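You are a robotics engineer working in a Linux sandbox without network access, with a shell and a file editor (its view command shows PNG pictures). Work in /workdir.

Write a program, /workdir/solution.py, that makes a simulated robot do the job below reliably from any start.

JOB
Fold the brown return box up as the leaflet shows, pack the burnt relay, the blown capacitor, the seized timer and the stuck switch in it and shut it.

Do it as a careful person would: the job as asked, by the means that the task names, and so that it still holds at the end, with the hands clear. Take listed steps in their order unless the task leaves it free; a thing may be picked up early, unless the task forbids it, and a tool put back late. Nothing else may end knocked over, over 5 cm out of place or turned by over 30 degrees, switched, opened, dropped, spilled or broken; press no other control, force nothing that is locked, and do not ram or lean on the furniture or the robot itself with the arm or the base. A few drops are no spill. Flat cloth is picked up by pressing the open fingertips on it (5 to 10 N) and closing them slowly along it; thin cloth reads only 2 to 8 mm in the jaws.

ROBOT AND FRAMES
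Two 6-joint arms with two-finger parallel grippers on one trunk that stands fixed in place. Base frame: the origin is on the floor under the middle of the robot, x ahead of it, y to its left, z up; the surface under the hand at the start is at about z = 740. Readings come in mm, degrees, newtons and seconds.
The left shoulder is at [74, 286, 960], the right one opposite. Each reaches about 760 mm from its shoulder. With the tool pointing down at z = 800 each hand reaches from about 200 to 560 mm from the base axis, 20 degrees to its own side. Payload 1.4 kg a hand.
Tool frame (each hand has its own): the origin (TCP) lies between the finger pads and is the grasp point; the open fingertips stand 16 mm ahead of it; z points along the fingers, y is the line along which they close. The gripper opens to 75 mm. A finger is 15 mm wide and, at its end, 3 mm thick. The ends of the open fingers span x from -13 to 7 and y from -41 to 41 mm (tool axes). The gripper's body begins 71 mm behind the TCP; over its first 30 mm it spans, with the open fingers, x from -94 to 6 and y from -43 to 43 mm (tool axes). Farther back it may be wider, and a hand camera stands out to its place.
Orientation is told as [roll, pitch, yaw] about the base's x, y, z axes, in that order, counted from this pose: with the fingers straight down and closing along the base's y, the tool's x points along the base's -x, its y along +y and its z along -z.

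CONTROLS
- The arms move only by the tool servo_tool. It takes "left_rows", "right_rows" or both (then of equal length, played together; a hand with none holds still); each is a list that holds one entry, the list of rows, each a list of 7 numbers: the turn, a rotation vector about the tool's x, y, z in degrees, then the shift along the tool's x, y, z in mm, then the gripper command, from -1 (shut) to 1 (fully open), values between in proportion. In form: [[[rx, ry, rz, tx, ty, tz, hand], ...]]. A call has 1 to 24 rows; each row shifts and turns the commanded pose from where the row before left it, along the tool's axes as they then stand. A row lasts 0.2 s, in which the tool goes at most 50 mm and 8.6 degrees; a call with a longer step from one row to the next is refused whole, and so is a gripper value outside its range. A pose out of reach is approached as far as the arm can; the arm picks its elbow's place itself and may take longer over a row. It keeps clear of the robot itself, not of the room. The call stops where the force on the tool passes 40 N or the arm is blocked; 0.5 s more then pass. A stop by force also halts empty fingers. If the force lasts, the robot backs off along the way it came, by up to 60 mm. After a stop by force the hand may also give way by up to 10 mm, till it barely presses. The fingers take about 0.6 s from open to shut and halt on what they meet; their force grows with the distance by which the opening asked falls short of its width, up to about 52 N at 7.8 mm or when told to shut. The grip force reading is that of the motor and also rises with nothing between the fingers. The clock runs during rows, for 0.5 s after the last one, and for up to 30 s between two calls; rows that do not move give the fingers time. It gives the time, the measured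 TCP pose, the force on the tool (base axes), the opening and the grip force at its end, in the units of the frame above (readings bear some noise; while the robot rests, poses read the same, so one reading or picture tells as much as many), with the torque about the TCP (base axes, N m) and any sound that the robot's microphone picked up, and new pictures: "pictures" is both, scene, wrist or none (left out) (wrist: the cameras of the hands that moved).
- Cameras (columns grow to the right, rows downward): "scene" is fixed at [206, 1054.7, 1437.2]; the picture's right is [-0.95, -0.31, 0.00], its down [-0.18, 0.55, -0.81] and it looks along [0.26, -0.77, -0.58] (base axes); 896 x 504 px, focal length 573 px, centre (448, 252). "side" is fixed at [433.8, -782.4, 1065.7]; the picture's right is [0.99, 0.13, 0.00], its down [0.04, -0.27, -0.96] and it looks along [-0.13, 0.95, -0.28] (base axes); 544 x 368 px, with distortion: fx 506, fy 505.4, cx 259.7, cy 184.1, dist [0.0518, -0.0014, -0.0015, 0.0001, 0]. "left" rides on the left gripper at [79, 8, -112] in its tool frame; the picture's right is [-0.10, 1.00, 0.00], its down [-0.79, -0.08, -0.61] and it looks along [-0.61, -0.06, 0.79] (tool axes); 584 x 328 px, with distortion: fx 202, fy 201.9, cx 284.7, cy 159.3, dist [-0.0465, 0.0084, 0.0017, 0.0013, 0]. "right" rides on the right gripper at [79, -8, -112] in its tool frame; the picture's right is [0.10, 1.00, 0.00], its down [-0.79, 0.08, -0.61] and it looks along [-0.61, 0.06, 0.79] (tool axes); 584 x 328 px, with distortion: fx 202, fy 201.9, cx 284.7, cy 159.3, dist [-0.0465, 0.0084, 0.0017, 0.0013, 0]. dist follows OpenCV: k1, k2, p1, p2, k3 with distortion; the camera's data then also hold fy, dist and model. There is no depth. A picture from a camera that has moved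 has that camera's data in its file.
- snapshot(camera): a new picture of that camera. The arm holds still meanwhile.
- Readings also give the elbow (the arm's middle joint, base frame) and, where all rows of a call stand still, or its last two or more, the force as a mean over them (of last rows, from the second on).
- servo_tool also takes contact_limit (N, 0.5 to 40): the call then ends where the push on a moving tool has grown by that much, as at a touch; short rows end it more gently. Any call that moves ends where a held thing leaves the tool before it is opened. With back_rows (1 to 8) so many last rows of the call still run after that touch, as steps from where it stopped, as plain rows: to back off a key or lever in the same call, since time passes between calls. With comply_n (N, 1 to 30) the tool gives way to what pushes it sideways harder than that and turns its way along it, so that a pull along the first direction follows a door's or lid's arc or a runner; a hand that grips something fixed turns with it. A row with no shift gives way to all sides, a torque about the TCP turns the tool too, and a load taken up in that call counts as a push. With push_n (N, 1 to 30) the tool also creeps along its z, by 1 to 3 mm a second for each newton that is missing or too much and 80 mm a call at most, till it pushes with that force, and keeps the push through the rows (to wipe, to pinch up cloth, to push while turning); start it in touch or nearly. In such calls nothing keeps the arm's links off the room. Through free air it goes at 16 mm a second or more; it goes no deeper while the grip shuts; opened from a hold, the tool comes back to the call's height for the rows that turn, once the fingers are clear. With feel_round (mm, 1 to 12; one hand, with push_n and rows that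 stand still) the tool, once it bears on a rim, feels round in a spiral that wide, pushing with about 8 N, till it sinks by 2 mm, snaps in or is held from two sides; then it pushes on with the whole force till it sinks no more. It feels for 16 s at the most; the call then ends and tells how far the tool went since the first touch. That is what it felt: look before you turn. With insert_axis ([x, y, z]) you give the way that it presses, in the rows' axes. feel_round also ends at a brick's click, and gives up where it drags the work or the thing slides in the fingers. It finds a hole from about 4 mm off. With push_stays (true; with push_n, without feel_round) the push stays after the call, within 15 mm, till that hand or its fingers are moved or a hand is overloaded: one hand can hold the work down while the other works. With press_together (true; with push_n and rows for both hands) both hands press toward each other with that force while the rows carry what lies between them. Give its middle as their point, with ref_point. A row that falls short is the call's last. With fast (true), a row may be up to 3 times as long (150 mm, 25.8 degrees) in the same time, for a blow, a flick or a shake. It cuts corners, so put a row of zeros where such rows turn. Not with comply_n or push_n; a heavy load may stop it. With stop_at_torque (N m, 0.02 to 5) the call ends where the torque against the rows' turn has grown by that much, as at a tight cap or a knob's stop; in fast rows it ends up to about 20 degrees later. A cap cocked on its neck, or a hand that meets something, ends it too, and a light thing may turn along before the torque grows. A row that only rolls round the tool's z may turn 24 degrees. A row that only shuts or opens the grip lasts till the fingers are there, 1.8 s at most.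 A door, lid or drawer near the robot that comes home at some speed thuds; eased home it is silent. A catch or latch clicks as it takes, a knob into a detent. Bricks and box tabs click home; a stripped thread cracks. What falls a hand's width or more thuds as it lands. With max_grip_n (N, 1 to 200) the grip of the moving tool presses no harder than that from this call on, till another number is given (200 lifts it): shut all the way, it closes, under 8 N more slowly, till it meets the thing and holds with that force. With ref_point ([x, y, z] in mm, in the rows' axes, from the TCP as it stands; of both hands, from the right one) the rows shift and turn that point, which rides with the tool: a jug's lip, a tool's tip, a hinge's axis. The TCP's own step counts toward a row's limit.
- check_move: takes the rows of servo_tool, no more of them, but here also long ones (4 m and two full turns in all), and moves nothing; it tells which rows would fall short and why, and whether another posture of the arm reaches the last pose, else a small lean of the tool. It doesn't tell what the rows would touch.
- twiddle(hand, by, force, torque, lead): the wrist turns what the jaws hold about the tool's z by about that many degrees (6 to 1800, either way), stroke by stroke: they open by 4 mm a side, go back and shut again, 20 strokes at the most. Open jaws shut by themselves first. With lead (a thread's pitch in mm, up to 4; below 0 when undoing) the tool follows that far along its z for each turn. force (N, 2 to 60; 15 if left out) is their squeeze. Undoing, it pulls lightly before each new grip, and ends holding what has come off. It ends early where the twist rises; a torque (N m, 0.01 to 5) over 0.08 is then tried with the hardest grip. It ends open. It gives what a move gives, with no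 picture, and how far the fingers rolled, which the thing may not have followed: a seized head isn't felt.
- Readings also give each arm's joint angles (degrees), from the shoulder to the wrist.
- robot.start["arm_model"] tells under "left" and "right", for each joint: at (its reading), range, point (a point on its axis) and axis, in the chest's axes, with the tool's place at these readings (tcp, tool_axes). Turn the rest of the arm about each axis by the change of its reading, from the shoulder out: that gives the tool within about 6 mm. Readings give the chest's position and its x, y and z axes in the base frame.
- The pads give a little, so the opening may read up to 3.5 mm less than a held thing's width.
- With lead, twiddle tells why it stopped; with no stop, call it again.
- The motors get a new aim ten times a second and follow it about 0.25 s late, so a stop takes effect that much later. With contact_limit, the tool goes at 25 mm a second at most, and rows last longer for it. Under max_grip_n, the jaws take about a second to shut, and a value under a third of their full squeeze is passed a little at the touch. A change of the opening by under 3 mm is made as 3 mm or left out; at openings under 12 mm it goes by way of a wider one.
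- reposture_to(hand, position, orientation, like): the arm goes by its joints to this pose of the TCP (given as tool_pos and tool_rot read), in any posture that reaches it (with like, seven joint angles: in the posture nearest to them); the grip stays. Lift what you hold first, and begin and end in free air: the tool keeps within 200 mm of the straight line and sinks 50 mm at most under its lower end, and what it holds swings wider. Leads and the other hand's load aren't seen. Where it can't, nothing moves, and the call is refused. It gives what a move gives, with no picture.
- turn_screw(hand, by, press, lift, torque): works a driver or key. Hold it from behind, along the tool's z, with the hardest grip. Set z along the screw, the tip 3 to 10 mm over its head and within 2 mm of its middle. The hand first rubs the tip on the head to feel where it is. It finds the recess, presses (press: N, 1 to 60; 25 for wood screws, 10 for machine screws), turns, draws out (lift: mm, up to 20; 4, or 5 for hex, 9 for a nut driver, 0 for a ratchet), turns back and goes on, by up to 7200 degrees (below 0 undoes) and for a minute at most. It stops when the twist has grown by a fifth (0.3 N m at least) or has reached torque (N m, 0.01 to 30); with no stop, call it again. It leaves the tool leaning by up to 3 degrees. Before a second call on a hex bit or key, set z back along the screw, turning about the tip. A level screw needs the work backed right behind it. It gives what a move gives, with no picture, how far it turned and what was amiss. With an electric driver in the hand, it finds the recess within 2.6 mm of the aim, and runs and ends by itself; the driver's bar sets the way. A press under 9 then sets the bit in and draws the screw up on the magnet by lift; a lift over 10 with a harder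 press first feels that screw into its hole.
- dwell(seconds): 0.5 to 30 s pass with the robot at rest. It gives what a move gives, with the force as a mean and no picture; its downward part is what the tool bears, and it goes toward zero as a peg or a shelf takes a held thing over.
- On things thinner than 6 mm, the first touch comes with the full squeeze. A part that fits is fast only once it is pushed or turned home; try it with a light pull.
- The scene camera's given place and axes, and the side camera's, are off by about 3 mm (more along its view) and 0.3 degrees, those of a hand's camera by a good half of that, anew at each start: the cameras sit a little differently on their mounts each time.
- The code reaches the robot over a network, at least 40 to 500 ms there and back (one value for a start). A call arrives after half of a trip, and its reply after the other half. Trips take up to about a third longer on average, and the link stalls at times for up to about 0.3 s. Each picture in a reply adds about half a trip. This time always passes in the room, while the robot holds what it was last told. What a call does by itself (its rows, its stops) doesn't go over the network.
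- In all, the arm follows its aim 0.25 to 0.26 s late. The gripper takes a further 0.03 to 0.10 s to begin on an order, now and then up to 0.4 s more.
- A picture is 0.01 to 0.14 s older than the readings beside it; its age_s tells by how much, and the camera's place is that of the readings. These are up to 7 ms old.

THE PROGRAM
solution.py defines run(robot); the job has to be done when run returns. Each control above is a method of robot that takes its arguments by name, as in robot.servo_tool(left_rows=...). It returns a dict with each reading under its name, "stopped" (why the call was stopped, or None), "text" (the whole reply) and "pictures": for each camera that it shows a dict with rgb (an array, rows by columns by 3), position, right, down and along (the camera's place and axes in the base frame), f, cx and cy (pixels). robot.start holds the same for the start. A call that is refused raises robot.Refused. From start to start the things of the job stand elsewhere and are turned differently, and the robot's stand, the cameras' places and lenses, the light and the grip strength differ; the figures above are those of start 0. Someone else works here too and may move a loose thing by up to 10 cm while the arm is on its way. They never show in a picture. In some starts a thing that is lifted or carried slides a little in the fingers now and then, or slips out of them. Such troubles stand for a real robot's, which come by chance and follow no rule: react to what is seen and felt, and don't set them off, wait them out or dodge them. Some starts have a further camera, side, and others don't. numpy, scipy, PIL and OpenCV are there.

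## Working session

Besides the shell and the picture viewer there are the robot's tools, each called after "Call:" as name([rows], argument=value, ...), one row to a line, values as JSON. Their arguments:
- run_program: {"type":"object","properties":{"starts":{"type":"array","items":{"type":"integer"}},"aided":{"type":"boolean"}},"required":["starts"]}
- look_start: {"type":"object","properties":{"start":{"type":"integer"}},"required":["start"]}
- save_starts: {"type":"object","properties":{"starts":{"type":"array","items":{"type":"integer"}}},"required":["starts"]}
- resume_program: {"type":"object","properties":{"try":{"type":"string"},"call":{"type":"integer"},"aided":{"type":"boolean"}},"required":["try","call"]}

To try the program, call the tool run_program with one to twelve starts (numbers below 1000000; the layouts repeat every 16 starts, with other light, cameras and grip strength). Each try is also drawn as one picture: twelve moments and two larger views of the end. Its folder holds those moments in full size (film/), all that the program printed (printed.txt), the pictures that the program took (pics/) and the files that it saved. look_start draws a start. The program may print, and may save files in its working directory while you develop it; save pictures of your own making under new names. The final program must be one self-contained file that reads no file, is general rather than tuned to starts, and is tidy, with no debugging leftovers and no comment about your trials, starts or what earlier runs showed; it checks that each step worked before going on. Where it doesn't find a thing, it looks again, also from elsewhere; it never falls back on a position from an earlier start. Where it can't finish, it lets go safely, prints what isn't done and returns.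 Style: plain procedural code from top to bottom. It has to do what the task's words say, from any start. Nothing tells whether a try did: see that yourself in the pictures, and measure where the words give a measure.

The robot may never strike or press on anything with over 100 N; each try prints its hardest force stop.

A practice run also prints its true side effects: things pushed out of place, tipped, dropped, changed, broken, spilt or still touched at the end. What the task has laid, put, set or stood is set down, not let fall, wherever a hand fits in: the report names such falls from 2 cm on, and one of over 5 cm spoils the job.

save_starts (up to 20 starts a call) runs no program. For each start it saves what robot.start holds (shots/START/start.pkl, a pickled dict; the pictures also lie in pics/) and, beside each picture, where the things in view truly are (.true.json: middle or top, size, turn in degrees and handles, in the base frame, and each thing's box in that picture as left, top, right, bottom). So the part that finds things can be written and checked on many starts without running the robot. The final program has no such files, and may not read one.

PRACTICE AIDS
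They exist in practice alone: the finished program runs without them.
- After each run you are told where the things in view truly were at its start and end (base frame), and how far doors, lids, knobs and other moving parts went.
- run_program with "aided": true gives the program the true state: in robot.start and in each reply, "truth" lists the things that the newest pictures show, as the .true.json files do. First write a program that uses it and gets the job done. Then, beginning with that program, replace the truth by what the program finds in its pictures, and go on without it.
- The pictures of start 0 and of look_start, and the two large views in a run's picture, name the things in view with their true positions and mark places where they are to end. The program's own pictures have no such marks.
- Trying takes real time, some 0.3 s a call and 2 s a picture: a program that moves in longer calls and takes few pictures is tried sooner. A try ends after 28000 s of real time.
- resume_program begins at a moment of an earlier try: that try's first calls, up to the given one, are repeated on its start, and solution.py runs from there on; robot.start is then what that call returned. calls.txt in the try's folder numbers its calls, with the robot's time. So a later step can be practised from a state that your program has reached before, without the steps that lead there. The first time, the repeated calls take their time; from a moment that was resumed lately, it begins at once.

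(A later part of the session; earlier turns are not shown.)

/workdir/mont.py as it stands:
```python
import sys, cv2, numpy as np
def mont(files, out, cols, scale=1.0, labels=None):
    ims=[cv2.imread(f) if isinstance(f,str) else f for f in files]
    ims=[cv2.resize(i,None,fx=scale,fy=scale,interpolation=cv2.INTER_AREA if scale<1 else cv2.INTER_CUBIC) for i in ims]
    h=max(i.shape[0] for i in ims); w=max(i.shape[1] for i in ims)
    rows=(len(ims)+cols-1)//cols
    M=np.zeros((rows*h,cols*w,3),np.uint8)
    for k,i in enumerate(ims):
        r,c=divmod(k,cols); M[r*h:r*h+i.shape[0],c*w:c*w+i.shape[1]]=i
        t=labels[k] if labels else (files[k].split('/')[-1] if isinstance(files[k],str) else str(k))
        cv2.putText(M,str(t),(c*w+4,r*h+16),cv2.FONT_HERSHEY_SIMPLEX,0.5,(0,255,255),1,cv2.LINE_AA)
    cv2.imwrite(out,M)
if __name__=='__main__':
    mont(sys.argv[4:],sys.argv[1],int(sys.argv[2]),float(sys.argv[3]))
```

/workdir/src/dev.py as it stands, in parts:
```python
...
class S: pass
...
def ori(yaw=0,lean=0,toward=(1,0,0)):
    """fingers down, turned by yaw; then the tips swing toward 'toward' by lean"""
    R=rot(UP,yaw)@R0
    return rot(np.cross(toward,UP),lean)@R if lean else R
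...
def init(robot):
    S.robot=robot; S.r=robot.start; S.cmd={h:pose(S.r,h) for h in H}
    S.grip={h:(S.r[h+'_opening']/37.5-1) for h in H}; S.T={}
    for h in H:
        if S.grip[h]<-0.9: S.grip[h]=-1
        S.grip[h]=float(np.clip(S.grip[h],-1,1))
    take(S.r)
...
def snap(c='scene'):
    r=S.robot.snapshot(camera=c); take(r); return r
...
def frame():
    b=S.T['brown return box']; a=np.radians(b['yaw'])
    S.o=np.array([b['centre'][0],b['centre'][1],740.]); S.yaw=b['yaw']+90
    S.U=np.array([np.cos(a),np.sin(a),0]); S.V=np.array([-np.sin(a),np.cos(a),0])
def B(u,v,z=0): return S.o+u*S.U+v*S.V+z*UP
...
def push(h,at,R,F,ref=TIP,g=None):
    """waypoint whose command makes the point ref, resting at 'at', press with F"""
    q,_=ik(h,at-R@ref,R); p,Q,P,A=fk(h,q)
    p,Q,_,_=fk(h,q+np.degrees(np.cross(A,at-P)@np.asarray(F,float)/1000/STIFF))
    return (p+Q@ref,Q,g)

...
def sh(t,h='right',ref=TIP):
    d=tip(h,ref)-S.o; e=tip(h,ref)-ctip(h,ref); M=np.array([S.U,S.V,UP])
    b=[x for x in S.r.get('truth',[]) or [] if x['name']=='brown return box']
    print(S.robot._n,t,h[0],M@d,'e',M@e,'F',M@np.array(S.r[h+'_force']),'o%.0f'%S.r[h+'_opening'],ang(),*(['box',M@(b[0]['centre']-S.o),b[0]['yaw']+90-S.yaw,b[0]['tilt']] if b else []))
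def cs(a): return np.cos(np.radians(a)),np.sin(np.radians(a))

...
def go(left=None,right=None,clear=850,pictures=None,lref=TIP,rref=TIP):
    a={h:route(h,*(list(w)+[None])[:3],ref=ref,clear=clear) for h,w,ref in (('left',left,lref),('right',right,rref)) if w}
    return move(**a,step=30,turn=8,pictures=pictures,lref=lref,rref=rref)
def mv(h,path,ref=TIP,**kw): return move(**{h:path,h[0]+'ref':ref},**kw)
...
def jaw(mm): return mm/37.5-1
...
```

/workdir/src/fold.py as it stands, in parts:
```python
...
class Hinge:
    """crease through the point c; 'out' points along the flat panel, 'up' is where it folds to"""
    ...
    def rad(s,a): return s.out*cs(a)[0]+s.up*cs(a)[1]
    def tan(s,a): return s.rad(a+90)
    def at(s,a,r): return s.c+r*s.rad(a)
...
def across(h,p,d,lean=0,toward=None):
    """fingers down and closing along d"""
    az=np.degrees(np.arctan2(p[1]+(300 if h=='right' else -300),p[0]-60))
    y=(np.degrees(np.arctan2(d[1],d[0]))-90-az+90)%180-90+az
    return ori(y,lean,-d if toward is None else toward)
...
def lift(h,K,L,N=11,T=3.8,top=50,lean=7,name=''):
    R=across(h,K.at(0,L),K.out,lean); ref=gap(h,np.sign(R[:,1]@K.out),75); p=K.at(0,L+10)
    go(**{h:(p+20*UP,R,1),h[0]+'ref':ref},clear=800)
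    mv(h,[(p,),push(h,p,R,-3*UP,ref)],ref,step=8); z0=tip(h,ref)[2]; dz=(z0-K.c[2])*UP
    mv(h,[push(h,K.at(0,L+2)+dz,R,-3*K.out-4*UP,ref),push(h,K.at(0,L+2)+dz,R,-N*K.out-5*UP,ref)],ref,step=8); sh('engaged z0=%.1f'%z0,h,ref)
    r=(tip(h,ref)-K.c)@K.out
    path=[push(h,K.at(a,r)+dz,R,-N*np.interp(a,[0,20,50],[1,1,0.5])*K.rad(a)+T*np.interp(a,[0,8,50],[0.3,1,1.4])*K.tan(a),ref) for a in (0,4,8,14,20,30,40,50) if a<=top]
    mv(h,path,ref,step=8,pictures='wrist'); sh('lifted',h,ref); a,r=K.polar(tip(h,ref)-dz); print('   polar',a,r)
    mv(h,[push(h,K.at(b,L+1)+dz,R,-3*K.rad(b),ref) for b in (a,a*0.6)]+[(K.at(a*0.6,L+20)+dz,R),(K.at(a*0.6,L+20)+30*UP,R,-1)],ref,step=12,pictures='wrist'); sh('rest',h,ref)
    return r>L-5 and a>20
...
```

View /workdir/v/a.png

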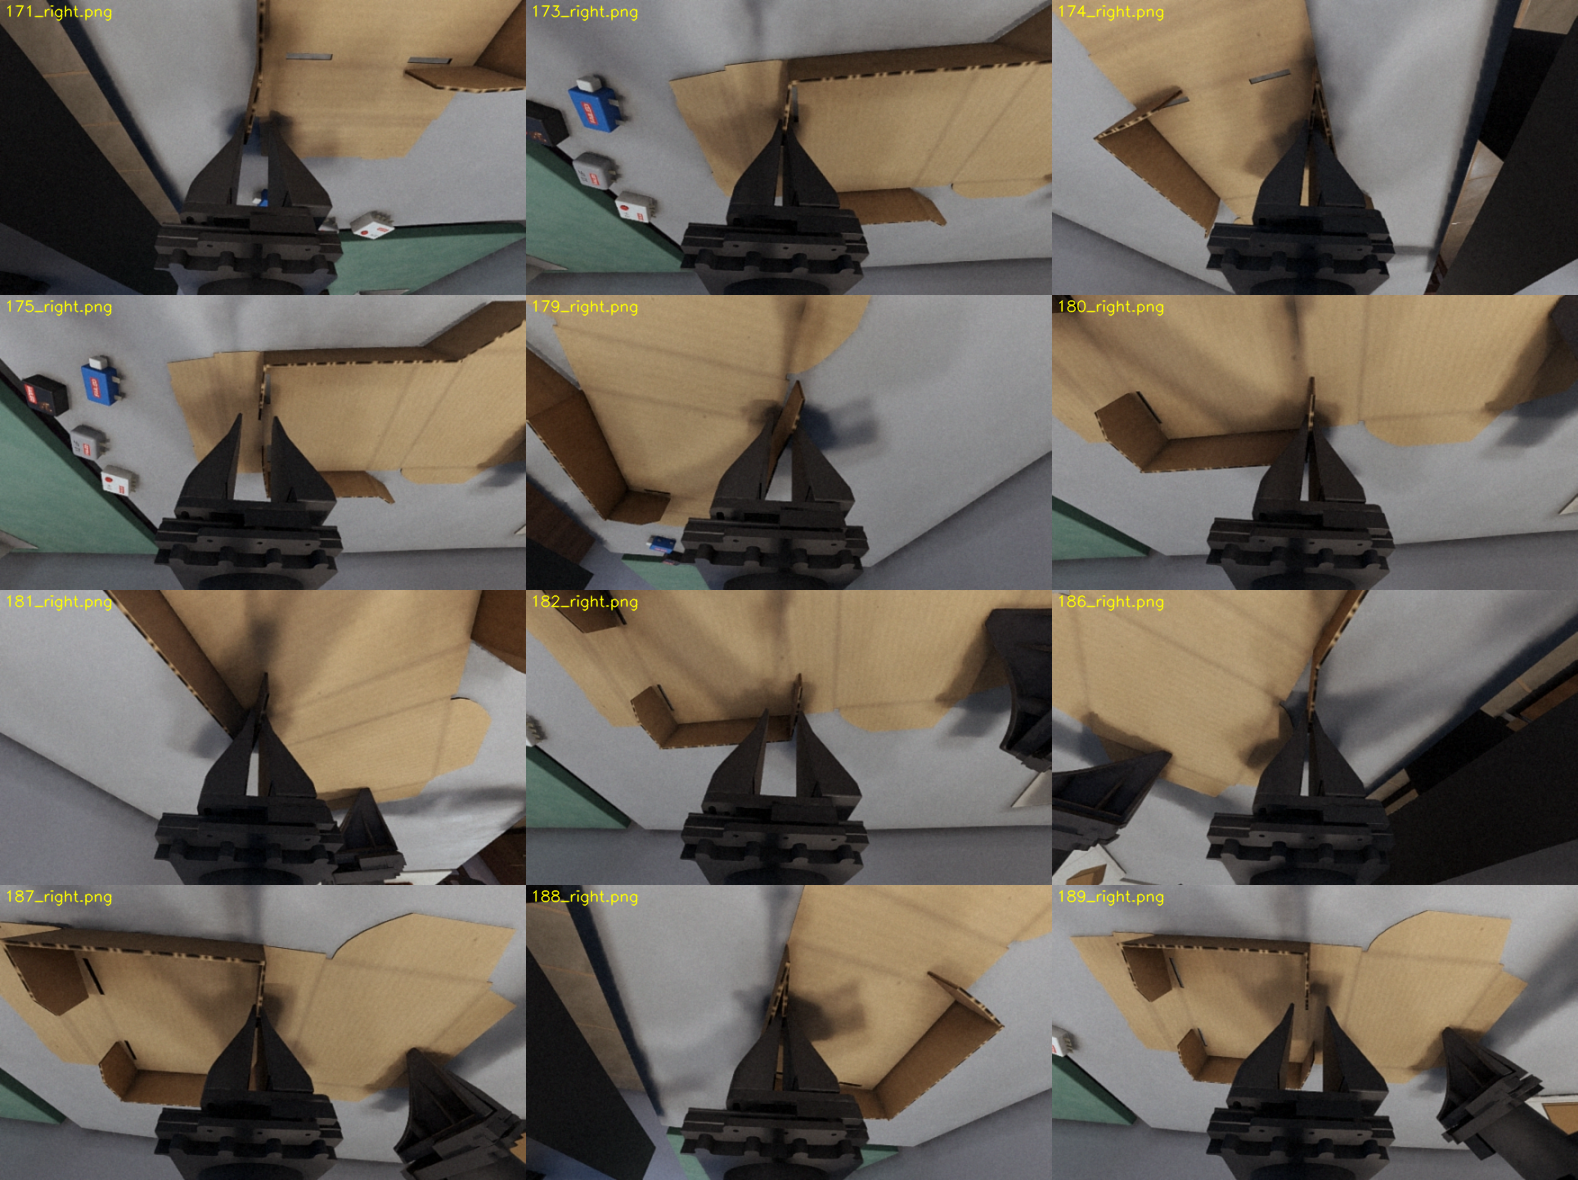

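```bash
cd /workdir; cat >> src/fold.py <<'E'
def roll(h,u=0):
    K=Hinge(B(u,-81.7,1.5),-S.V); T=Hinge(B(u,-80,52),-S.V)
    R=across(h,K.c,K.out,30); dn=K.rad(180+74)
    def pt(a): return K.at(a,106)+12*dn if a<45 else K.at(a,np.interp(a,[45,70],[94,86]))
    p=K.at(8,100)
    go(**{h:(p+25*K.out+20*UP,R,-1)},clear=790); mv(h,[(p+25*K.out-6*UP,),(p-6*UP,)],step=6)
    mv(h,[push(h,pt(a),R,np.interp(a,[10,90],[1.6,3.3])*K.tan(a)-np.interp(a,[0,30,60],[2,2,0])*K.rad(a)) for a in range(20,91,10)],step=10,pictures='wrist'); sh('up',h)
    def w(a,F): return push(h,T.at(a,38),across(h,K.c,K.out,np.interp(a,[100,170],[30,0])),F*T.tan(a))
    mv(h,[w(105,5),w(120,6),w(135,7)],step=8,pictures='wrist'); sh('135',h)
    mv(h,[w(150,7),w(165,7),w(178,7)],step=8,pictures='both'); sh('180',h)
    R=across(h,K.c,K.out); 
    def c(v,z,op,F): return push(h,B(u,-81.7+v,z),R,F,g=jaw(op))
    mv(h,[c(19,55,46,-7*UP)+(4,)],pictures='wrist'); sh('open',h)
    mv(h,[c(17,40,42,-7*UP)],step=4,pictures='wrist'); sh('down',h)
    mv(h,[c(14,30,32,-6*UP)],step=3,pictures='wrist',max_grip_n=200); sh('down',h)
    mv(h,[c(9,22,22,-5*UP)],step=3,pictures='wrist'); sh('down',h)
    mv(h,[c(5,18,12,-4*UP)],step=3,pictures='wrist'); sh('down',h); print(S.r[h+'_finger_force'])
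    mv(h,[c(3,18,5,-4*UP)+(4,)],pictures='wrist'); sh('pinch',h); print(S.r[h+'_finger_force'])
    mv(h,[c(3,20,30,0*UP)+(4,)],pictures='wrist'); sh('let go',h)
    mv(h,[c(3,20,70,0*UP)+(4,),c(3,90,70,0*UP)],pictures='both'); sh('let go',h)
E
cat > src/e5.py <<'E'
def run(robot):
    init(robot); snap(); frame()
    p=B(0,25,3); R=ori(S.yaw-90,30,-S.V); go(left=(p+25*UP,R,-1),clear=850); mv('left',[(p,),push('left',p,R,-24*UP-3*S.V)],step=10)
    K=Hinge(B(0,-81.7,1.5),-S.V)
    for k in range(2):
        lift('right',K,104,N=5,T=1.8,top=40); snap(); sh('rest')
        if S.T['front wall']['now']>6: break
    roll('right')
    mv('left',[(p,),(p+100*UP,)],pictures='scene'); sh('done')
E
cat src/dev.py src/fold.py src/e5.py > solution.py
```

```text
(no output)
```

Call:
resume_program(try="015_start8", call=151, aided=true)

```text
start 8: the program ran to its end; ended at 426 s after 29 calls; force stops 0; side effects: none; picture: runs/016_start8/film.png
truly, at the start (base frame, mm): brown return box middle [312.0, 97.0, 741.0], turned -94.0 degrees; burnt relay middle [457.0, -112.0, 750.0], turned 40.0 degrees; brown return box inside top [314.0, 97.0, 743.0], turned -94.0 degrees; blown capacitor middle [372.0, -146.0, 750.0], turned 150.0 degrees; seized timer middle [378.0, -219.0, 751.0], turned -89.0 degrees; stuck switch middle [259.0, -134.0, 750.0], turned 139.0 degrees; brown return box left side middle [321.0, 213.0, 741.0], turned to 0.0 degrees (shut 90.0, open 0.0); brown return box back wall middle [418.0, 89.0, 741.0], turned to -0.0 degrees (shut 90.0, open 0.0); brown return box front wall middle [206.0, 106.0, 741.0], turned to -0.0 degrees (shut 90.0, open 0.0); brown return box right side middle [303.0, -18.0, 741.0], turned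 to 0.0 degrees (shut 90.0, open 0.0); brown return box wall top middle [178.0, 108.0, 741.0], turned to -0.0 degrees (shut 90.0, open 0.0); brown return box left back ear middle [426.0, 205.0, 741.0], turned to 0.0 degrees (shut 90.0, open 0.0); brown return box left front ear middle [214.0, 221.0, 741.0], turned to -0.0 degrees (shut 90.0, open 0.0); brown return box inner wall middle [151.0, 110.0, 741.0], turned to -0.0 degrees (shut 90.0, open 0.0); brown return box right back ear middle [409.0, -26.0, 741.0], turned to 0.0 degrees (shut 90.0, open 0.0); brown return box right front ear middle [196.0, -10.0, 741.0], turned to -0.0 degrees (shut 90.0, open 0.0)
truly, at the end (base frame, mm): brown return box middle [400.0, -110.0, 742.0], turned -1.0 degrees; burnt relay middle [304.0, -444.0, 750.0], turned -35.0 degrees; brown return box inside top [400.0, -108.0, 743.0], turned -1.0 degrees; blown capacitor middle [381.0, -445.0, 750.0], turned 145.0 degrees; seized timer middle [469.0, -452.0, 751.0], turned 148.0 degrees; stuck switch middle [295.0, -361.0, 750.0], turned 153.0 degrees; brown return box left front ear middle [335.0, -191.0, 768.0], turned to 83.0 degrees (shut 90.0, open 0.0); brown return box right front ear middle [462.0, -192.0, 766.0], turned to 84.6 degrees (shut 90.0, open 0.0); brown return box front wall middle [399.0, -216.0, 742.0], turned to 0.3 degrees (shut 90.0, open 0.0); brown return box left back ear middle [335.0, -30.0, 768.0], turned to 87.8 degrees (shut 90.0, open 0.0); brown return box right back ear middle [466.0, -25.0, 766.0], turned to 74.7 degrees (shut 90.0, open 0.0); brown return box wall top middle [398.0, -244.0, 742.0], turned to -0.3 degrees (shut 90.0, open 0.0); brown return box right side middle [492.0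, -111.0, 766.0], turned to 89.1 degrees (shut 90.0, open 0.0); brown return box back wall middle [401.0, -4.0, 742.0], turned to 0.0 degrees (shut 90.0, open 0.0); brown return box left side middle [307.0, -109.0, 766.0], turned to 86.1 degrees (shut 90.0, open 0.0); brown return box inner wall middle [398.0, -271.0, 742.0], turned to -0.3 degrees (shut 90.0, open 0.0)
truly, parts that move: brown return box left side turns from 90 (shut) to 0 (open) degrees: 0 at the start, 0 to 91.5 on the way, 86.1 at the end; brown return box back wall turns from 90 (shut) to 0 (open) degrees: -0 at the start, -1.7 to 5 on the way, 0 at the end; brown return box front wall turns from 90 (shut) to 0 (open) degrees: -0 at the start, -0.7 to 0.4 on the way, 0.3 at the end; brown return box right side turns from 90 (shut) to 0 (open) degrees: 0 at the start, 0 to 92 on the way, 89.1 at the end; brown return box wall top turns from 90 (shut) to 0 (open) degrees: -0 at the start, -0.3 to -0 on the way, -0.3 at the end; brown return box left back ear turns from 90 (shut) to 0 (open) degrees: 0 at the start, -40.2 to 167.4 on the way, 87.8 at the end; brown return box left front ear turns from 90 (shut) to 0 (open) degrees: -0 at the start, -40.2 to 160.4 on the way, 83 at the end; brown return box inner wall turns from 90 (shut) to 0 (open) degrees: -0 at the start, -0.3 to -0 on the way, -0.3 at the end
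 [  -2.6 -153.9   94.9] e [-2.6 -0.2  0.2] F [-3.1  0.5  0.2] o55 RFe=85 LFe=83 RBe=75 LBe=88 RS=89 LS=86 box [0. 0. 1.] 0.0 0
13 engaged z0=740.3 r [  -2.  -181.2   -1.7] e [  0.2 -19.6   6.5] F [-0.4 -4.6  2.5] o75 RFe=85 LFe=83 RBe=75 LBe=88 RS=89 LS=86 box [0. 0. 1.] 0.0 0
14 lifted r [  -1.5 -140.2   62. ] e [-2.8 -3.2 -1.9] F [-2.2 -0.5 -0.4] o75 RFe=85 LFe=83 RBe=75 LBe=88 RS=89 LS=86 box [0. 0. 1.] 0.0 0
   polar 46.515036280827005 84.95238700002265
15 rest r [  -2.4 -191.    89.8] e [-2.4  0.3  0.3] F [-2.4 -0.  -0.9] o39 RFe=85 LFe=83 RBe=75 LBe=88 RS=89 LS=86 box [0. 0. 1.] 0.0 0
16 rest r [  -2.7 -153.8   94.6] e [-2.7  0.2  0.5] F [-2.4 -0.  -0.9] o39 RFe=85 LFe=83 RBe=75 LBe=88 RS=89 LS=86 box [0. 0. 1.] 0.0 0
19 up r [ -2.9 -70.9  93.4] e [-1.9 -2.3  0.5] F [ 0.7 -0.4 -0.1] o0 RFe=85 LFe=83 RBe=75 LBe=88 RS=89 LS=86 box [0. 0. 1.] 0.0 0
20 135 r [ -2.4 -36.4  77.2] e [-2.  -1.4  3.7] F [-3.6 -0.7  0.5] o0 RFe=85 LFe=83 RBe=75 LBe=88 RS=89 LS=86 box [0. 0. 1.] 0.0 0
21 180 r [ -5.  -44.8  41.6] e [-2.3 -0.7  3.1] F [-3.4 -1.3  0.1] o0 RFe=85 LFe=83 RBe=75 LBe=88 RS=89 LS=86 box [0. 0. 1.] 0.0 0
22 open r [ -6.3 -64.4  41.8] e [-3.4  1.3  1.2] F [ 1.1  0.4 -0.9] o46 RFe=85 LFe=83 RBe=75 LBe=88 RS=89 LS=86 box [0. 0. 1.] 0.0 0
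23 down r [ -4.8 -66.3  31.3] e [-1.5  1.5  5.4] F [-0.4  0.1  0.3] o43 RFe=85 LFe=83 RBe=75 LBe=88 RS=89 LS=86 box [0. 0. 1.] 0.0 0
24 down r [ -4.  -68.8  23.5] e [-1.   1.5  5.5] F [-0.2  0.4  0.3] o32 RFe=85 LFe=83 RBe=75 LBe=88 RS=89 LS=86 box [0. 0. 1.] 0.0 0
25 down r [ -3.3 -73.7  17. ] e [-0.7  1.1  4.8] F [1.3 0.8 0. ] o22 RFe=85 LFe=83 RBe=75 LBe=88 RS=89 LS=86 box [0. 0. 1.] 0.0 0
26 down r [ -3.  -77.2  14.8] e [-0.9  1.1  4.6] F [ 0.1 -0.3  1.1] o12 RFe=85 LFe=83 RBe=75 LBe=88 RS=89 LS=86 box [0. 0. 1.] 0.0 0
0.0
27 pinch r [ -4.5 -79.   12.6] e [-2.4  1.3  2.3] F [0.5 1.1 0. ] o5 RFe=85 LFe=83 RBe=75 LBe=88 RS=89 LS=86 box [0. 0. 1.] 0.0 0
0.1
28 let go r [ -4.7 -78.9  19.2] e [-4.7 -0.2 -0.8] F [-1.1 -0.7 -1.4] o30 RFe=85 LFe=83 RBe=75 LBe=88 RS=89 LS=86 box [0. 0. 1.] 0.0 0
29 let go r [ -5.4 -78.7  88.5] e [-5.4 -0.  -1.5] F [ 2.7  0.3 -1.1] o70 RFe=85 LFe=83 RBe=75 LBe=88 RS=89 LS=86 box [0. 0. 1.] 0.0 0
   ! 425.6 ["left hand out of reach, approached as far as the arm can: row 10 (row 10: the arm can't take that pose from this posture; short by 17.0 mm and 0.0 degrees)"]
30 done r [ -4.7 -79.4  88.4] e [-4.7 -0.7 -1.6] F [ 0.5 -0.2 -0.3] o70 RFe=85 LFe=83 RBe=75 LBe=88 RS=89 LS=86 box [0. 0. 2.] 0.0 0
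```

```bash
cd /workdir; cut -c1-200 runs/016_start8/printed.txt | head -6
```

```text
7 engaged z0=740.4 r [  -2.3 -181.    -2. ] e [ -0.1 -19.4   6.1] F [-0.2 -4.9  3.7] o75 RFe=85 LFe=83 RBe=75 LBe=88 RS=89 LS=86 box [0. 0. 1.] 0.0 0
8 lifted r [  -2.4 -139.6   62.6] e [-3.7 -2.7 -1.2] F [ 0.  -0.2 -1.1] o75 RFe=85 LFe=83 RBe=75 LBe=88 RS=89 LS=86 box [0. 0. 1.] 0.0 0
   polar 47.05731722303651 84.95727626150178
9 rest r [  -2.5 -191.1   90. ] e [-2.5 -0.1 -0.1] F [-3.1  0.5  0.2] o55 RFe=85 LFe=83 RBe=75 LBe=88 RS=89 LS=86 box [0. 0. 1.] 0.0 0
10 rest r [  -2.6 -153.9   94.9] e [-2.6 -0.2  0.2] F [-3.1  0.5  0.2] o55 RFe=85 LFe=83 RBe=75 LBe=88 RS=89 LS=86 box [0. 0. 1.] 0.0 0
13 engaged z0=740.3 r [  -2.  -181.2   -1.7] e [  0.2 -19.6   6.5] F [-0.4 -4.6  2.5] o75 RFe=85 LFe=83 RBe=75 LBe=88 RS=89 LS=86 box [0. 0. 1.] 0.0 0
```

```bash
cd /workdir; python3 - <<'E'
s=open('src/fold.py').read()
s=s.replace("""    mv(h,[push(h,K.at(0,L+2)+dz,R,-3*K.out-4*UP,ref),push(h,K.at(0,L+2)+dz,R,-N*K.out-5*UP,ref)],ref,step=8); sh('engaged z0=%.1f'%z0,h,ref)
""","""    mv(h,[push(h,K.at(0,L+2)+dz,R,-3*K.out-2*UP,ref),push(h,K.at(0,L+2)+dz,R,-N*K.out-2*UP,ref)],ref,step=8,pictures='wrist'); sh('engaged z0=%.1f'%z0,h,ref)
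""")
s=s.replace("np.interp(a,[0,20,50],[1,1,0.5])","np.interp(a,[0,30,50],[1,1,0.7])")
open('src/fold.py','w').write(s)
s=open('src/e5.py').read()
s=s.replace("lift('right',K,104,N=5,T=1.8,top=40); snap(); sh('rest')","lift('right',K,104,N=7,T=1.8,top=30); snap(); sh('rest')").replace("    roll('right')","    else: return\n    roll('right')").replace("p+100*UP","p+70*UP")
open('src/e5.py','w').write(s)
E
cat src/dev.py src/fold.py src/e5.py > solution.py
```

```text
(no output)
```

Call:
resume_program(try="015_start8", call=151, aided=true)

```text
start 8: the program ran to its end; ended at 397 s after 15 calls; force stops 0; side effects: return box is still touched; picture: runs/017_start8/film.png
truly, at the start (base frame, mm): brown return box middle [312.0, 97.0, 741.0], turned -94.0 degrees; burnt relay middle [457.0, -112.0, 750.0], turned 40.0 degrees; brown return box inside top [314.0, 97.0, 743.0], turned -94.0 degrees; blown capacitor middle [372.0, -146.0, 750.0], turned 150.0 degrees; seized timer middle [378.0, -219.0, 751.0], turned -89.0 degrees; stuck switch middle [259.0, -134.0, 750.0], turned 139.0 degrees; brown return box left side middle [321.0, 213.0, 741.0], turned to 0.0 degrees (shut 90.0, open 0.0); brown return box back wall middle [418.0, 89.0, 741.0], turned to -0.0 degrees (shut 90.0, open 0.0); brown return box front wall middle [206.0, 106.0, 741.0], turned to -0.0 degrees (shut 90.0, open 0.0); brown return box right side middle [303.0, -18.0, 741.0], turned to 0.0 degrees (shut 90.0, open 0.0); brown return box wall top middle [178.0, 108.0, 741.0], turned to -0.0 degrees (shut 90.0, open 0.0); brown return box left back ear middle [426.0, 205.0, 741.0], turned to 0.0 degrees (shut 90.0, open 0.0); brown return box left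 front ear middle [214.0, 221.0, 741.0], turned to -0.0 degrees (shut 90.0, open 0.0); brown return box inner wall middle [151.0, 110.0, 741.0], turned to -0.0 degrees (shut 90.0, open 0.0); brown return box right back ear middle [409.0, -26.0, 741.0], turned to 0.0 degrees (shut 90.0, open 0.0); brown return box right front ear middle [196.0, -10.0, 741.0], turned to -0.0 degrees (shut 90.0, open 0.0)
truly, at the end (base frame, mm): brown return box middle [400.0, -110.0, 741.0], turned -1.0 degrees; burnt relay middle [304.0, -444.0, 750.0], turned -35.0 degrees; brown return box inside top [400.0, -108.0, 743.0], turned -1.0 degrees; blown capacitor middle [381.0, -445.0, 750.0], turned 145.0 degrees; seized timer middle [469.0, -452.0, 751.0], turned 148.0 degrees; stuck switch middle [295.0, -361.0, 750.0], turned 153.0 degrees; brown return box back wall middle [401.0, -3.0, 742.0], turned to 0.0 degrees (shut 90.0, open 0.0); brown return box right back ear middle [466.0, -25.0, 766.0], turned to 74.7 degrees (shut 90.0, open 0.0); brown return box left back ear middle [335.0, -30.0, 768.0], turned to 87.8 degrees (shut 90.0, open 0.0); brown return box right side middle [492.0, -111.0, 766.0], turned to 89.1 degrees (shut 90.0, open 0.0); brown return box inner wall middle [398.0, -271.0, 742.0], turned to -0.2 degrees (shut 90.0, open 0.0); brown return box left side middle [307.0, -108.0, 766.0], turned to 86.1 degrees (shut 90.0, open 0.0); brown return box wall top middle [398.0, -244.0, 742.0], turned to -0.5 degrees (shut 90.0, open 0.0); brown return box front wall middle [399.0, -216.0, 742.0], turned to 0.8 degrees (shut 90.0, open 0.0); brown return box left front ear middle [335.0, -191.0, 768.0], turned to 83.0 degrees (shut 90.0, open 0.0); brown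 return box right front ear middle [462.0, -191.0, 766.0], turned to 84.6 degrees (shut 90.0, open 0.0)
truly, parts that move: brown return box left side turns from 90 (shut) to 0 (open) degrees: 0 at the start, 0 to 86.1 on the way, 86.1 at the end; brown return box back wall turns from 90 (shut) to 0 (open) degrees: -0 at the start, -0.2 to -0 on the way, 0 at the end; brown return box front wall turns from 90 (shut) to 0 (open) degrees: -0 at the start, -0 to 0.8 on the way, 0.8 at the end; brown return box right side turns from 90 (shut) to 0 (open) degrees: 0 at the start, 0 to 89.1 on the way, 89.1 at the end; brown return box wall top turns from 90 (shut) to 0 (open) degrees: -0 at the start, -0.5 to -0 on the way, -0.5 at the end; brown return box left back ear turns from 90 (shut) to 0 (open) degrees: 0 at the start, 0 to 87.9 on the way, 87.8 at the end; brown return box left front ear turns from 90 (shut) to 0 (open) degrees: -0 at the start, -0 to 83 on the way, 83 at the end; brown return box inner wall turns from 90 (shut) to 0 (open) degrees: -0 at the start, -0.2 to -0 on the way, -0.2 at the end
7 engaged z0=740.2 r [  -2.3 -180.2   -0.8] e [ -1.6 -28.3   1.9] F [-1.  -6.6  1.1] o75 RFe=85 LFe=83 RBe=75 LBe=88 RS=89 LS=86 box [0. 0. 1.] 0.0 0
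8 lifted r [  -2.1 -134.    45.6] e [-3.1 -3.6 -2. ] F [ 0.1 -0.1 -0.6] o75 RFe=85 LFe=83 RBe=75 LBe=88 RS=89 LS=86 box [0. 0. 1.] 0.0 0
   polar 40.981620544870566 69.21739467217947
9 rest r [  -1.4 -193.1   82.2] e [-1.4  1.3 -0.9] F [ 3.6 -0.   0. ] o52 RFe=85 LFe=83 RBe=75 LBe=88 RS=89 LS=86 box [0. 0. 1.] 0.0 0
10 rest r [  -1.6 -156.    87.1] e [-1.6  1.3 -0.5] F [ 3.6 -0.   0. ] o52 RFe=85 LFe=83 RBe=75 LBe=88 RS=89 LS=86 box [0. 0. 1.] 0.0 0
13 engaged z0=739.0 r [  -1.8 -180.    -1.6] e [ -1.1 -28.1   2.3] F [-1.3 -5.6  0.6] o75 RFe=85 LFe=83 RBe=75 LBe=88 RS=89 LS=86 box [0. 0. 1.] 0.0 0
14 lifted r [  -4.8 -134.5   45. ] e [-5.8 -4.4 -1.3] F [-1.6 -0.2 -0.6] o75 RFe=85 LFe=83 RBe=75 LBe=88 RS=89 LS=86 box [0. 0. 1.] 0.0 0
   polar 41.01940039216079 70.04502829694422
15 rest r [  -3.4 -194.8   82. ] e [-3.4 -0.4 -1.2] F [-3.2  0.7  0. ] o51 RFe=85 LFe=83 RBe=75 LBe=88 RS=89 LS=86 box [0. 0. 1.] 0.0 0
16 rest r [  -3.4 -157.7   86.9] e [-3.4 -0.5 -0.8] F [-3.2  0.7  0. ] o51 RFe=85 LFe=83 RBe=75 LBe=88 RS=89 LS=86 box [0. 0. 1.] 0.0 0
```

```bash
cd /workdir; ls runs/017_start8/pics/*.png; python3 -c "
import cv2,glob
from mont import mont
f=sorted(glob.glob('runs/017_start8/pics/*_right.png'))
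f=[x for x in f if int(x.split('/')[-1][:3])>=0][-6:]
ims=[cv2.imread(f[0]),cv2.resize(cv2.imread(f[0])[90:190,190:390],(584,292),interpolation=cv2.INTER_CUBIC),cv2.imread(f[3]),cv2.resize(cv2.imread(f[3])[90:190,190:390],(584,292),interpolation=cv2.INTER_CUBIC)]
mont(ims,'v/a.png',2,1.3)
"
```

```text
runs/017_start8/pics/194_scene.png
runs/017_start8/pics/195_scene.png
runs/017_start8/pics/200_right.png
runs/017_start8/pics/201_right.png
runs/017_start8/pics/202_right.png
runs/017_start8/pics/203_scene.png
runs/017_start8/pics/206_right.png
runs/017_start8/pics/207_right.png
runs/017_start8/pics/208_right.png
runs/017_start8/pics/209_scene.png
```

View /workdir/v/a.png

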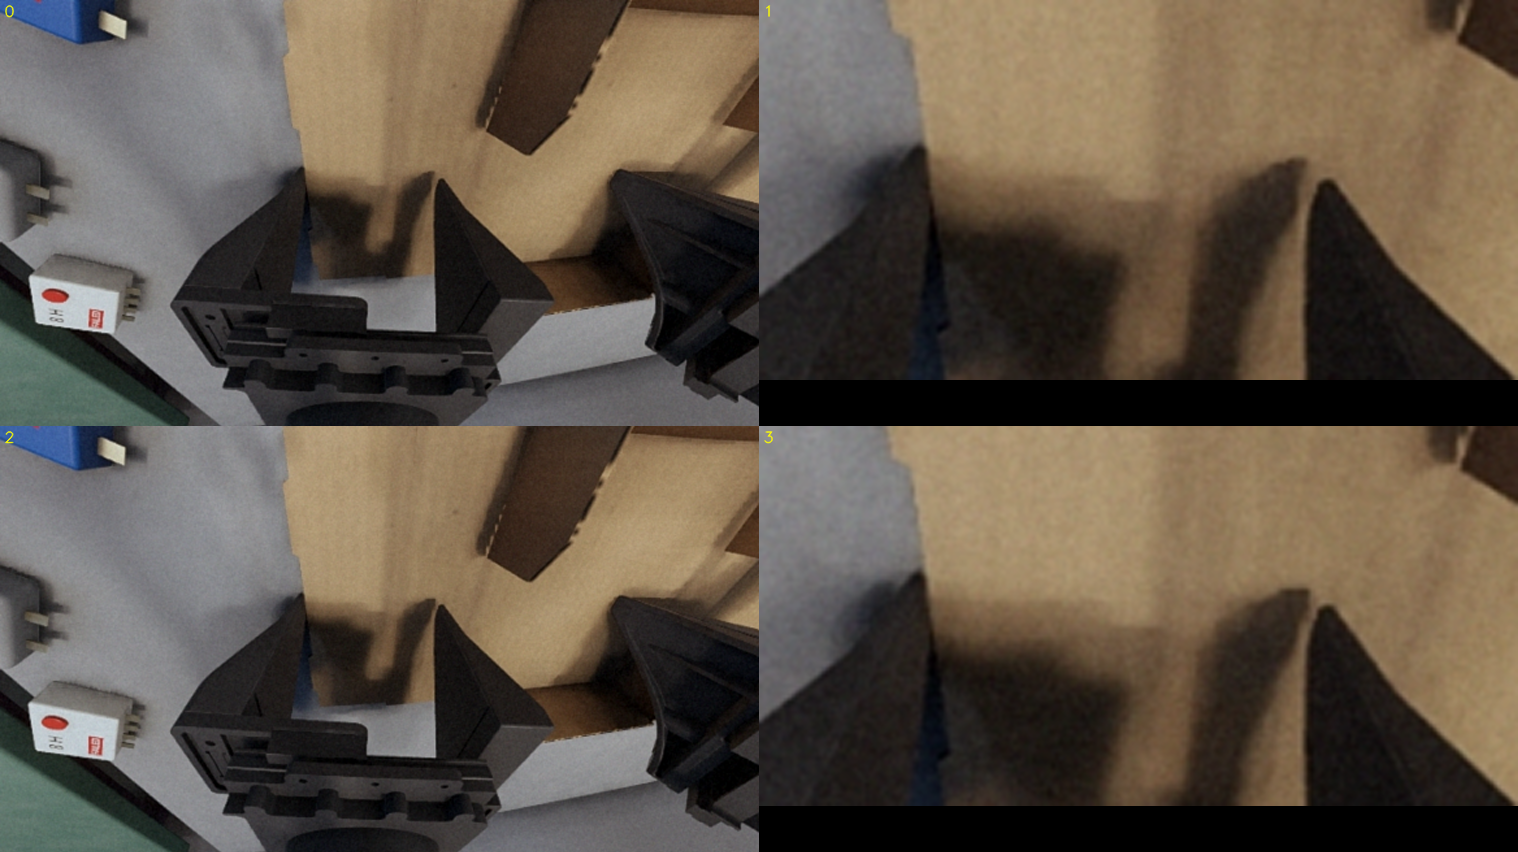

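```bash
cd /workdir; python3 - <<'E'
s=open('src/fold.py').read()
s=s.replace("""    p=K.at(8,100)
    go(**{h:(p+25*K.out+20*UP,R,-1)},clear=790); mv(h,[(p+25*K.out-6*UP,),(p-6*UP,)],step=6)
""","")
s=s.replace("def roll(h,u=0):","""def roll(h,u=0):""")
open('src/fold.py','w').write(s)
E
cat > src/e5.py <<'E'
def run(robot):
    init(robot); snap(); frame()
    g=B(-91.5,40,26); Rg=across('left',g,S.U)
    K=Hinge(B(0,-81.7,1.5),-S.V); R=across('right',K.c,K.out,40)
    go(left=(g+35*UP,Rg,jaw(40)),right=(K.at(0,125)+15*UP,R,-1),clear=830); mv('left',[(g,)],step=12)
    mv('left',[(g,None,-1,1)],max_grip_n=25); mv('left',[(g+35*UP,)],step=10,pictures='both'); sh('raised','left')
    mv('right',[(K.at(0,125)+2*UP,),(K.at(0,90)+2*UP,)],step=8,pictures='wrist'); sh('under')
    mv('left',[(g,)],step=10); mv('left',[(g,None,jaw(30),1),(g+50*UP,)],pictures='both'); sh('lowered'); frame()
    p=B(0,25,3); R=ori(S.yaw-90,30,-S.V); go(left=(p+25*UP,R,-1),clear=820); mv('left',[(p,),push('left',p,R,-24*UP-3*S.V)],step=10,pictures='both'); sh('held')
    roll('right')
    mv('left',[(p,),(p+70*UP,)],pictures='scene'); sh('done')
E
cat src/dev.py src/fold.py src/e5.py > solution.py
```

```text
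(no output)
```

Call:
resume_program(try="015_start8", call=151, aided=true)

```text
start 8: the program ran to its end; ended at 414 s after 22 calls; force stops 0; side effects: none; picture: runs/018_start8/film.png
truly, at the start (base frame, mm): brown return box middle [312.0, 97.0, 741.0], turned -94.0 degrees; burnt relay middle [457.0, -112.0, 750.0], turned 40.0 degrees; brown return box inside top [314.0, 97.0, 743.0], turned -94.0 degrees; blown capacitor middle [372.0, -146.0, 750.0], turned 150.0 degrees; seized timer middle [378.0, -219.0, 751.0], turned -89.0 degrees; stuck switch middle [259.0, -134.0, 750.0], turned 139.0 degrees; brown return box left side middle [321.0, 213.0, 741.0], turned to 0.0 degrees (shut 90.0, open 0.0); brown return box back wall middle [418.0, 89.0, 741.0], turned to -0.0 degrees (shut 90.0, open 0.0); brown return box front wall middle [206.0, 106.0, 741.0], turned to -0.0 degrees (shut 90.0, open 0.0); brown return box right side middle [303.0, -18.0, 741.0], turned to 0.0 degrees (shut 90.0, open 0.0); brown return box wall top middle [178.0, 108.0, 741.0], turned to -0.0 degrees (shut 90.0, open 0.0); brown return box left back ear middle [426.0, 205.0, 741.0], turned to 0.0 degrees (shut 90.0, open 0.0); brown return box left front ear middle [214.0, 221.0, 741.0], turned to -0.0 degrees (shut 90.0, open 0.0); brown return box inner wall middle [151.0, 110.0, 741.0], turned to -0.0 degrees (shut 90.0, open 0.0); brown return box right back ear middle [409.0, -26.0, 741.0], turned to 0.0 degrees (shut 90.0, open 0.0); brown return box right front ear middle [196.0, -10.0, 741.0], turned to -0.0 degrees (shut 90.0, open 0.0)
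truly, at the end (base frame, mm): brown return box middle [400.0, -102.0, 742.0], turned -5.0 degrees; burnt relay middle [304.0, -444.0, 750.0], turned -35.0 degrees; brown return box inside top [400.0, -100.0, 743.0], turned -5.0 degrees; blown capacitor middle [381.0, -445.0, 750.0], turned 145.0 degrees; seized timer middle [469.0, -452.0, 751.0], turned 148.0 degrees; stuck switch middle [295.0, -361.0, 750.0], turned 153.0 degrees; brown return box inner wall middle [390.0, -226.0, 789.0], turned to 1.5 degrees (shut 90.0, open 0.0); brown return box wall top middle [389.0, -229.0, 762.0], turned to 74.0 degrees (shut 90.0, open 0.0); brown return box front wall middle [391.0, -206.0, 750.0], turned to 19.7 degrees (shut 90.0, open 0.0); brown return box left back ear middle [342.0, -18.0, 766.0], turned to 87.7 degrees (shut 90.0, open 0.0); brown return box right back ear middle [471.0, -22.0, 766.0], turned to 74.5 degrees (shut 90.0, open 0.0); brown return box left front ear middle [331.0, -178.0, 766.0], turned to 83.2 degrees (shut 90.0, open 0.0); brown return box right front ear middle [455.0, -187.0, 766.0], turned to 84.8 degrees (shut 90.0, open 0.0); brown return box right side middle [490.0, -109.0, 766.0], turned to 90.6 degrees (shut 90.0, open 0.0); brown return box back wall middle [408.0, 4.0, 742.0], turned to 0.0 degrees (shut 90.0, open 0.0); brown return box left side middle [308.0, -94.0, 766.0], turned to 90.1 degrees (shut 90.0, open 0.0)
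truly, parts that move: brown return box left side turns from 90 (shut) to 0 (open) degrees: 0 at the start, 0 to 92 on the way, 90.1 at the end; brown return box back wall turns from 90 (shut) to 0 (open) degrees: -0 at the start, -1.4 to 0.1 on the way, 0 at the end; brown return box front wall turns from 90 (shut) to 0 (open) degrees: -0 at the start, -0 to 90.6 on the way, 19.7 at the end; brown return box right side turns from 90 (shut) to 0 (open) degrees: 0 at the start, 0 to 91.9 on the way, 90.6 at the end; brown return box wall top turns from 90 (shut) to 0 (open) degrees: -0 at the start, -0 to 132.3 on the way, 74 at the end; brown return box left back ear turns from 90 (shut) to 0 (open) degrees: 0 at the start, 0 to 87.9 on the way, 87.7 at the end; brown return box left front ear turns from 90 (shut) to 0 (open) degrees: -0 at the start, -0 to 91.2 on the way, 83.2 at the end; brown return box inner wall turns from 90 (shut) to 0 (open) degrees: -0 at the start, -0 to 12.9 on the way, 1.5 at the end
6 raised l [-90.8  44.   54.3] e [ 0.7  4.  -6.7] F [-0.3  1.4 -0.5] o2 RFe=84 LFe=83 RBe=74 LBe=88 LS=80 box [ 1.1 -8.  18. ] -5.0 8
7 under r [   0.5 -177.9    1.2] e [ 0.5 -6.2 -2.3] F [ 2.8 -4.  -1.1] o0 RFe=84 LFe=83 RBe=74 LBe=88 LS=81 FW=2 box [-1.1  5.  18. ] -3.0 8
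9 lowered r [   0.7 -176.6    0.7] e [ 0.7 -4.9 -2.8] F [ 0.8 -0.5 -0.5] o0 RFe=84 LFe=83 RBe=74 LBe=88 RS=89 LS=89 FW=2 WT=2 IW=2 box [-0.1  7.   2. ] -3.0 0
11 held r [  10.2 -183.1    0.8] e [ 0.7 -4.6 -2.7] F [ 0.9 -1.  -0.6] o0 RFe=84 LFe=83 RBe=74 LBe=88 RS=89 LS=89 FW=2 WT=2 IW=2 box [-1.1  0.9  1. ] -1.0 0
12 up r [  0.9 -76.6  91.5] e [ 1.3 -7.8 -1.7] F [ 1.4 -2.6 -1. ] o0 RFe=89 LFe=89 RBe=74 LBe=88 RS=88 LS=86 FW=87 WT=7 IW=6 box [-1.1  0.9  1. ] -1.0 0
13 135 r [ -0.7 -46.5  79.9] e [ -1.1 -11.3   5.9] F [ 0.2 -2.7  1.5] o0 RFe=90 LFe=91 RBe=74 LBe=88 RS=88 LS=86 FW=91 WT=36 IW=13 box [-1.1  0.9  1. ] -1.0 0
14 180 r [ -1.1 -37.5  51.1] e [ 1.4  7.2 12.7] F [-0.7  0.9  3.2] o0 RFe=90 LFe=91 RBe=74 LBe=88 RS=89 LS=88 FW=89 WT=82 IW=12 box [-1.1  0.9  1. ] -1.0 0
15 open r [  0.4 -60.4  50.4] e [3.2 5.9 9.8] F [0.5 0.8 3.5] o46 RFe=87 LFe=87 RBe=74 LBe=88 RS=90 LS=90 FW=38 WT=105 IW=10 box [-1.1  0.9  1. ] -1.0 0
16 down r [  0.1 -64.2  45.7] e [ 3.1  4.2 19.8] F [1.5 0.8 7.4] o43 RFe=86 LFe=86 RBe=74 LBe=88 RS=91 LS=91 FW=33 WT=111 IW=10 box [-1.1  0.9  1. ] -1.0 0
17 down r [ -0.9 -74.9  38.5] e [ 1.9 -4.1 20.4] F [-1.1 -2.2  7.7] o32 RFe=87 LFe=87 RBe=74 LBe=88 RS=92 LS=92 FW=20 WT=119 IW=8 box [-1.1  0.9  1. ] -1.0 0
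18 down r [ -1.  -80.9  37. ] e [ 1.4 -5.6 24.8] F [ 1.2 -0.7 12. ] o22 RFe=88 LFe=88 RBe=74 LBe=88 RS=92 LS=92 FW=18 WT=121 IW=8 box [-1.1  0.9  1. ] -1.0 0
19 down r [ -1.3 -85.5  36.7] e [ 0.7 -6.8 26.4] F [ 1.1 -0.5 12. ] o13 RFe=88 LFe=88 RBe=74 LBe=88 RS=92 LS=92 FW=17 WT=122 IW=6 box [-0.1  1.   1. ] -1.0 0
14.3
20 pinch r [ -1.3 -91.2  29.7] e [  0.6 -10.6  19.4] F [ 1.9 -1.1 10.1] o9 RFe=85 LFe=83 RBe=74 LBe=88 RS=91 LS=92 WT=132 IW=3 box [-0.1  1.   1. ] -1.0 0
31.6
21 let go r [  0.1 -85.3  29.4] e [ 0.1 -6.6  9.4] F [3.  0.5 2.6] o30 RFe=85 LFe=83 RBe=74 LBe=88 RS=91 LS=91 FW=6 WT=128 IW=6 box [-0.1  1.   1. ] -1.0 0
22 let go r [ -3.1 -82.6  87.6] e [-3.1 -3.9 -2.4] F [-0.8 -0.7 -1.5] o70 RFe=85 LFe=83 RBe=74 LBe=88 RS=91 LS=90 FW=20 WT=74 box [-0.1  1.   1. ] -1.0 0
23 done r [ -3.  -82.4  87.4] e [-3.  -3.7 -2.6] F [-0.3  0.5 -0.2] o70 RFe=85 LFe=83 RBe=74 LBe=88 RS=91 LS=90 FW=20 WT=74 box [-0.1  1.   2. ] -1.0 0
```

```bash
cd /workdir; cat >> src/fold.py <<'E'
def roll(h,u=0):
    K=Hinge(B(u,-81.7,1.5),-S.V)
    R=across(h,K.c,K.out,50); dn=K.rad(180+54)
    def pt(a): return K.at(a,106)+12*dn if a<45 else K.at(a,np.interp(a,[45,70],[94,86]))
    mv(h,[push(h,pt(a),R,1.8*K.tan(a)-np.interp(a,[0,30,60],[2,2,0])*K.rad(a)) for a in range(20,71,10)],step=10,pictures='wrist'); sh('up',h)
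    def c(v,z,op,tilt,fv,fz):
        """outer fingertip at v, z from the crease"""
        Q=across(h,K.c,K.out,tilt); p=B(u,-81.7+v,z)+op/2*(S.V*cs(tilt)[0]+UP*cs(tilt)[1])
        return push(h,p,Q,fv*S.V+fz*UP,g=jaw(op))
    mv(h,[c(-60,40,56,50,1.5,0)+(4,),c(-36,44,56,50,2,0)],step=8,pictures='wrist'); sh('open',h)
    mv(h,[c(-18,42,56,50,3,-1),c(-3,36,56,50,4,-2)],step=8,pictures='wrist'); sh('backed',h)
    mv(h,[c(-3,36,50,25,4,-4)],step=8,pictures='wrist'); sh('turn',h)
    mv(h,[c(-3,35,44,0,3,-5)],step=8,pictures='wrist'); sh('level',h)
    mv(h,[c(-3,26,34,0,3,-6)],step=3,pictures='wrist',max_grip_n=200); sh('down',h)
    mv(h,[c(-3,21,24,0,3,-5)],step=3,pictures='wrist'); sh('down',h); print(S.r[h+'_finger_force'])
    mv(h,[c(-3,18,14,0,2,-4)],step=3,pictures='wrist'); sh('down',h); print(S.r[h+'_finger_force'])
    mv(h,[c(0,18,4,0,1,-4)+(4,)],pictures='wrist'); sh('pinch',h); print(S.r[h+'_finger_force'])
    mv(h,[c(-12,20,30,0,0,0)+(4,)],pictures='wrist'); sh('let go',h)
    mv(h,[c(-30,20,66,0,0,0)+(4,),c(-30,90,66,0,0,0)],pictures='both'); sh('let go',h)
E
cat > src/e5.py <<'E'
def run(robot):
    init(robot); snap(); frame()
    g=B(-91.5,40,26); Rg=across('left',g,S.U)
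    K=Hinge(B(0,-81.7,1.5),-S.V); R=across('right',K.c,K.out,50)
    go(left=(g+35*UP,Rg,jaw(40)),right=(K.at(0,130)+15*UP,R,-1),clear=830); mv('left',[(g,)],step=12)
    mv('left',[(g,None,-1,1)],max_grip_n=25); mv('left',[(g+40*UP,)],step=10,pictures='both'); sh('raised','left')
    mv('right',[(K.at(0,130)+3*UP,),(K.at(0,92)+3*UP,)],step=8,pictures='wrist'); sh('under')
    mv('left',[(g,)],step=10); mv('left',[(g,None,jaw(30),1),(g+50*UP,)],pictures='both'); sh('lowered'); frame()
    p=B(0,25,3); R=ori(S.yaw-90,30,-S.V); go(left=(p+25*UP,R,-1),clear=820); mv('left',[(p,),push('left',p,R,-20*UP-3*S.V)],step=10,pictures='both'); sh('held')
    roll('right')
    mv('left',[(p,),(p+70*UP,)],pictures='scene'); sh('done')
E
cat src/dev.py src/fold.py src/e5.py > solution.py
```

```text
(no output)
```

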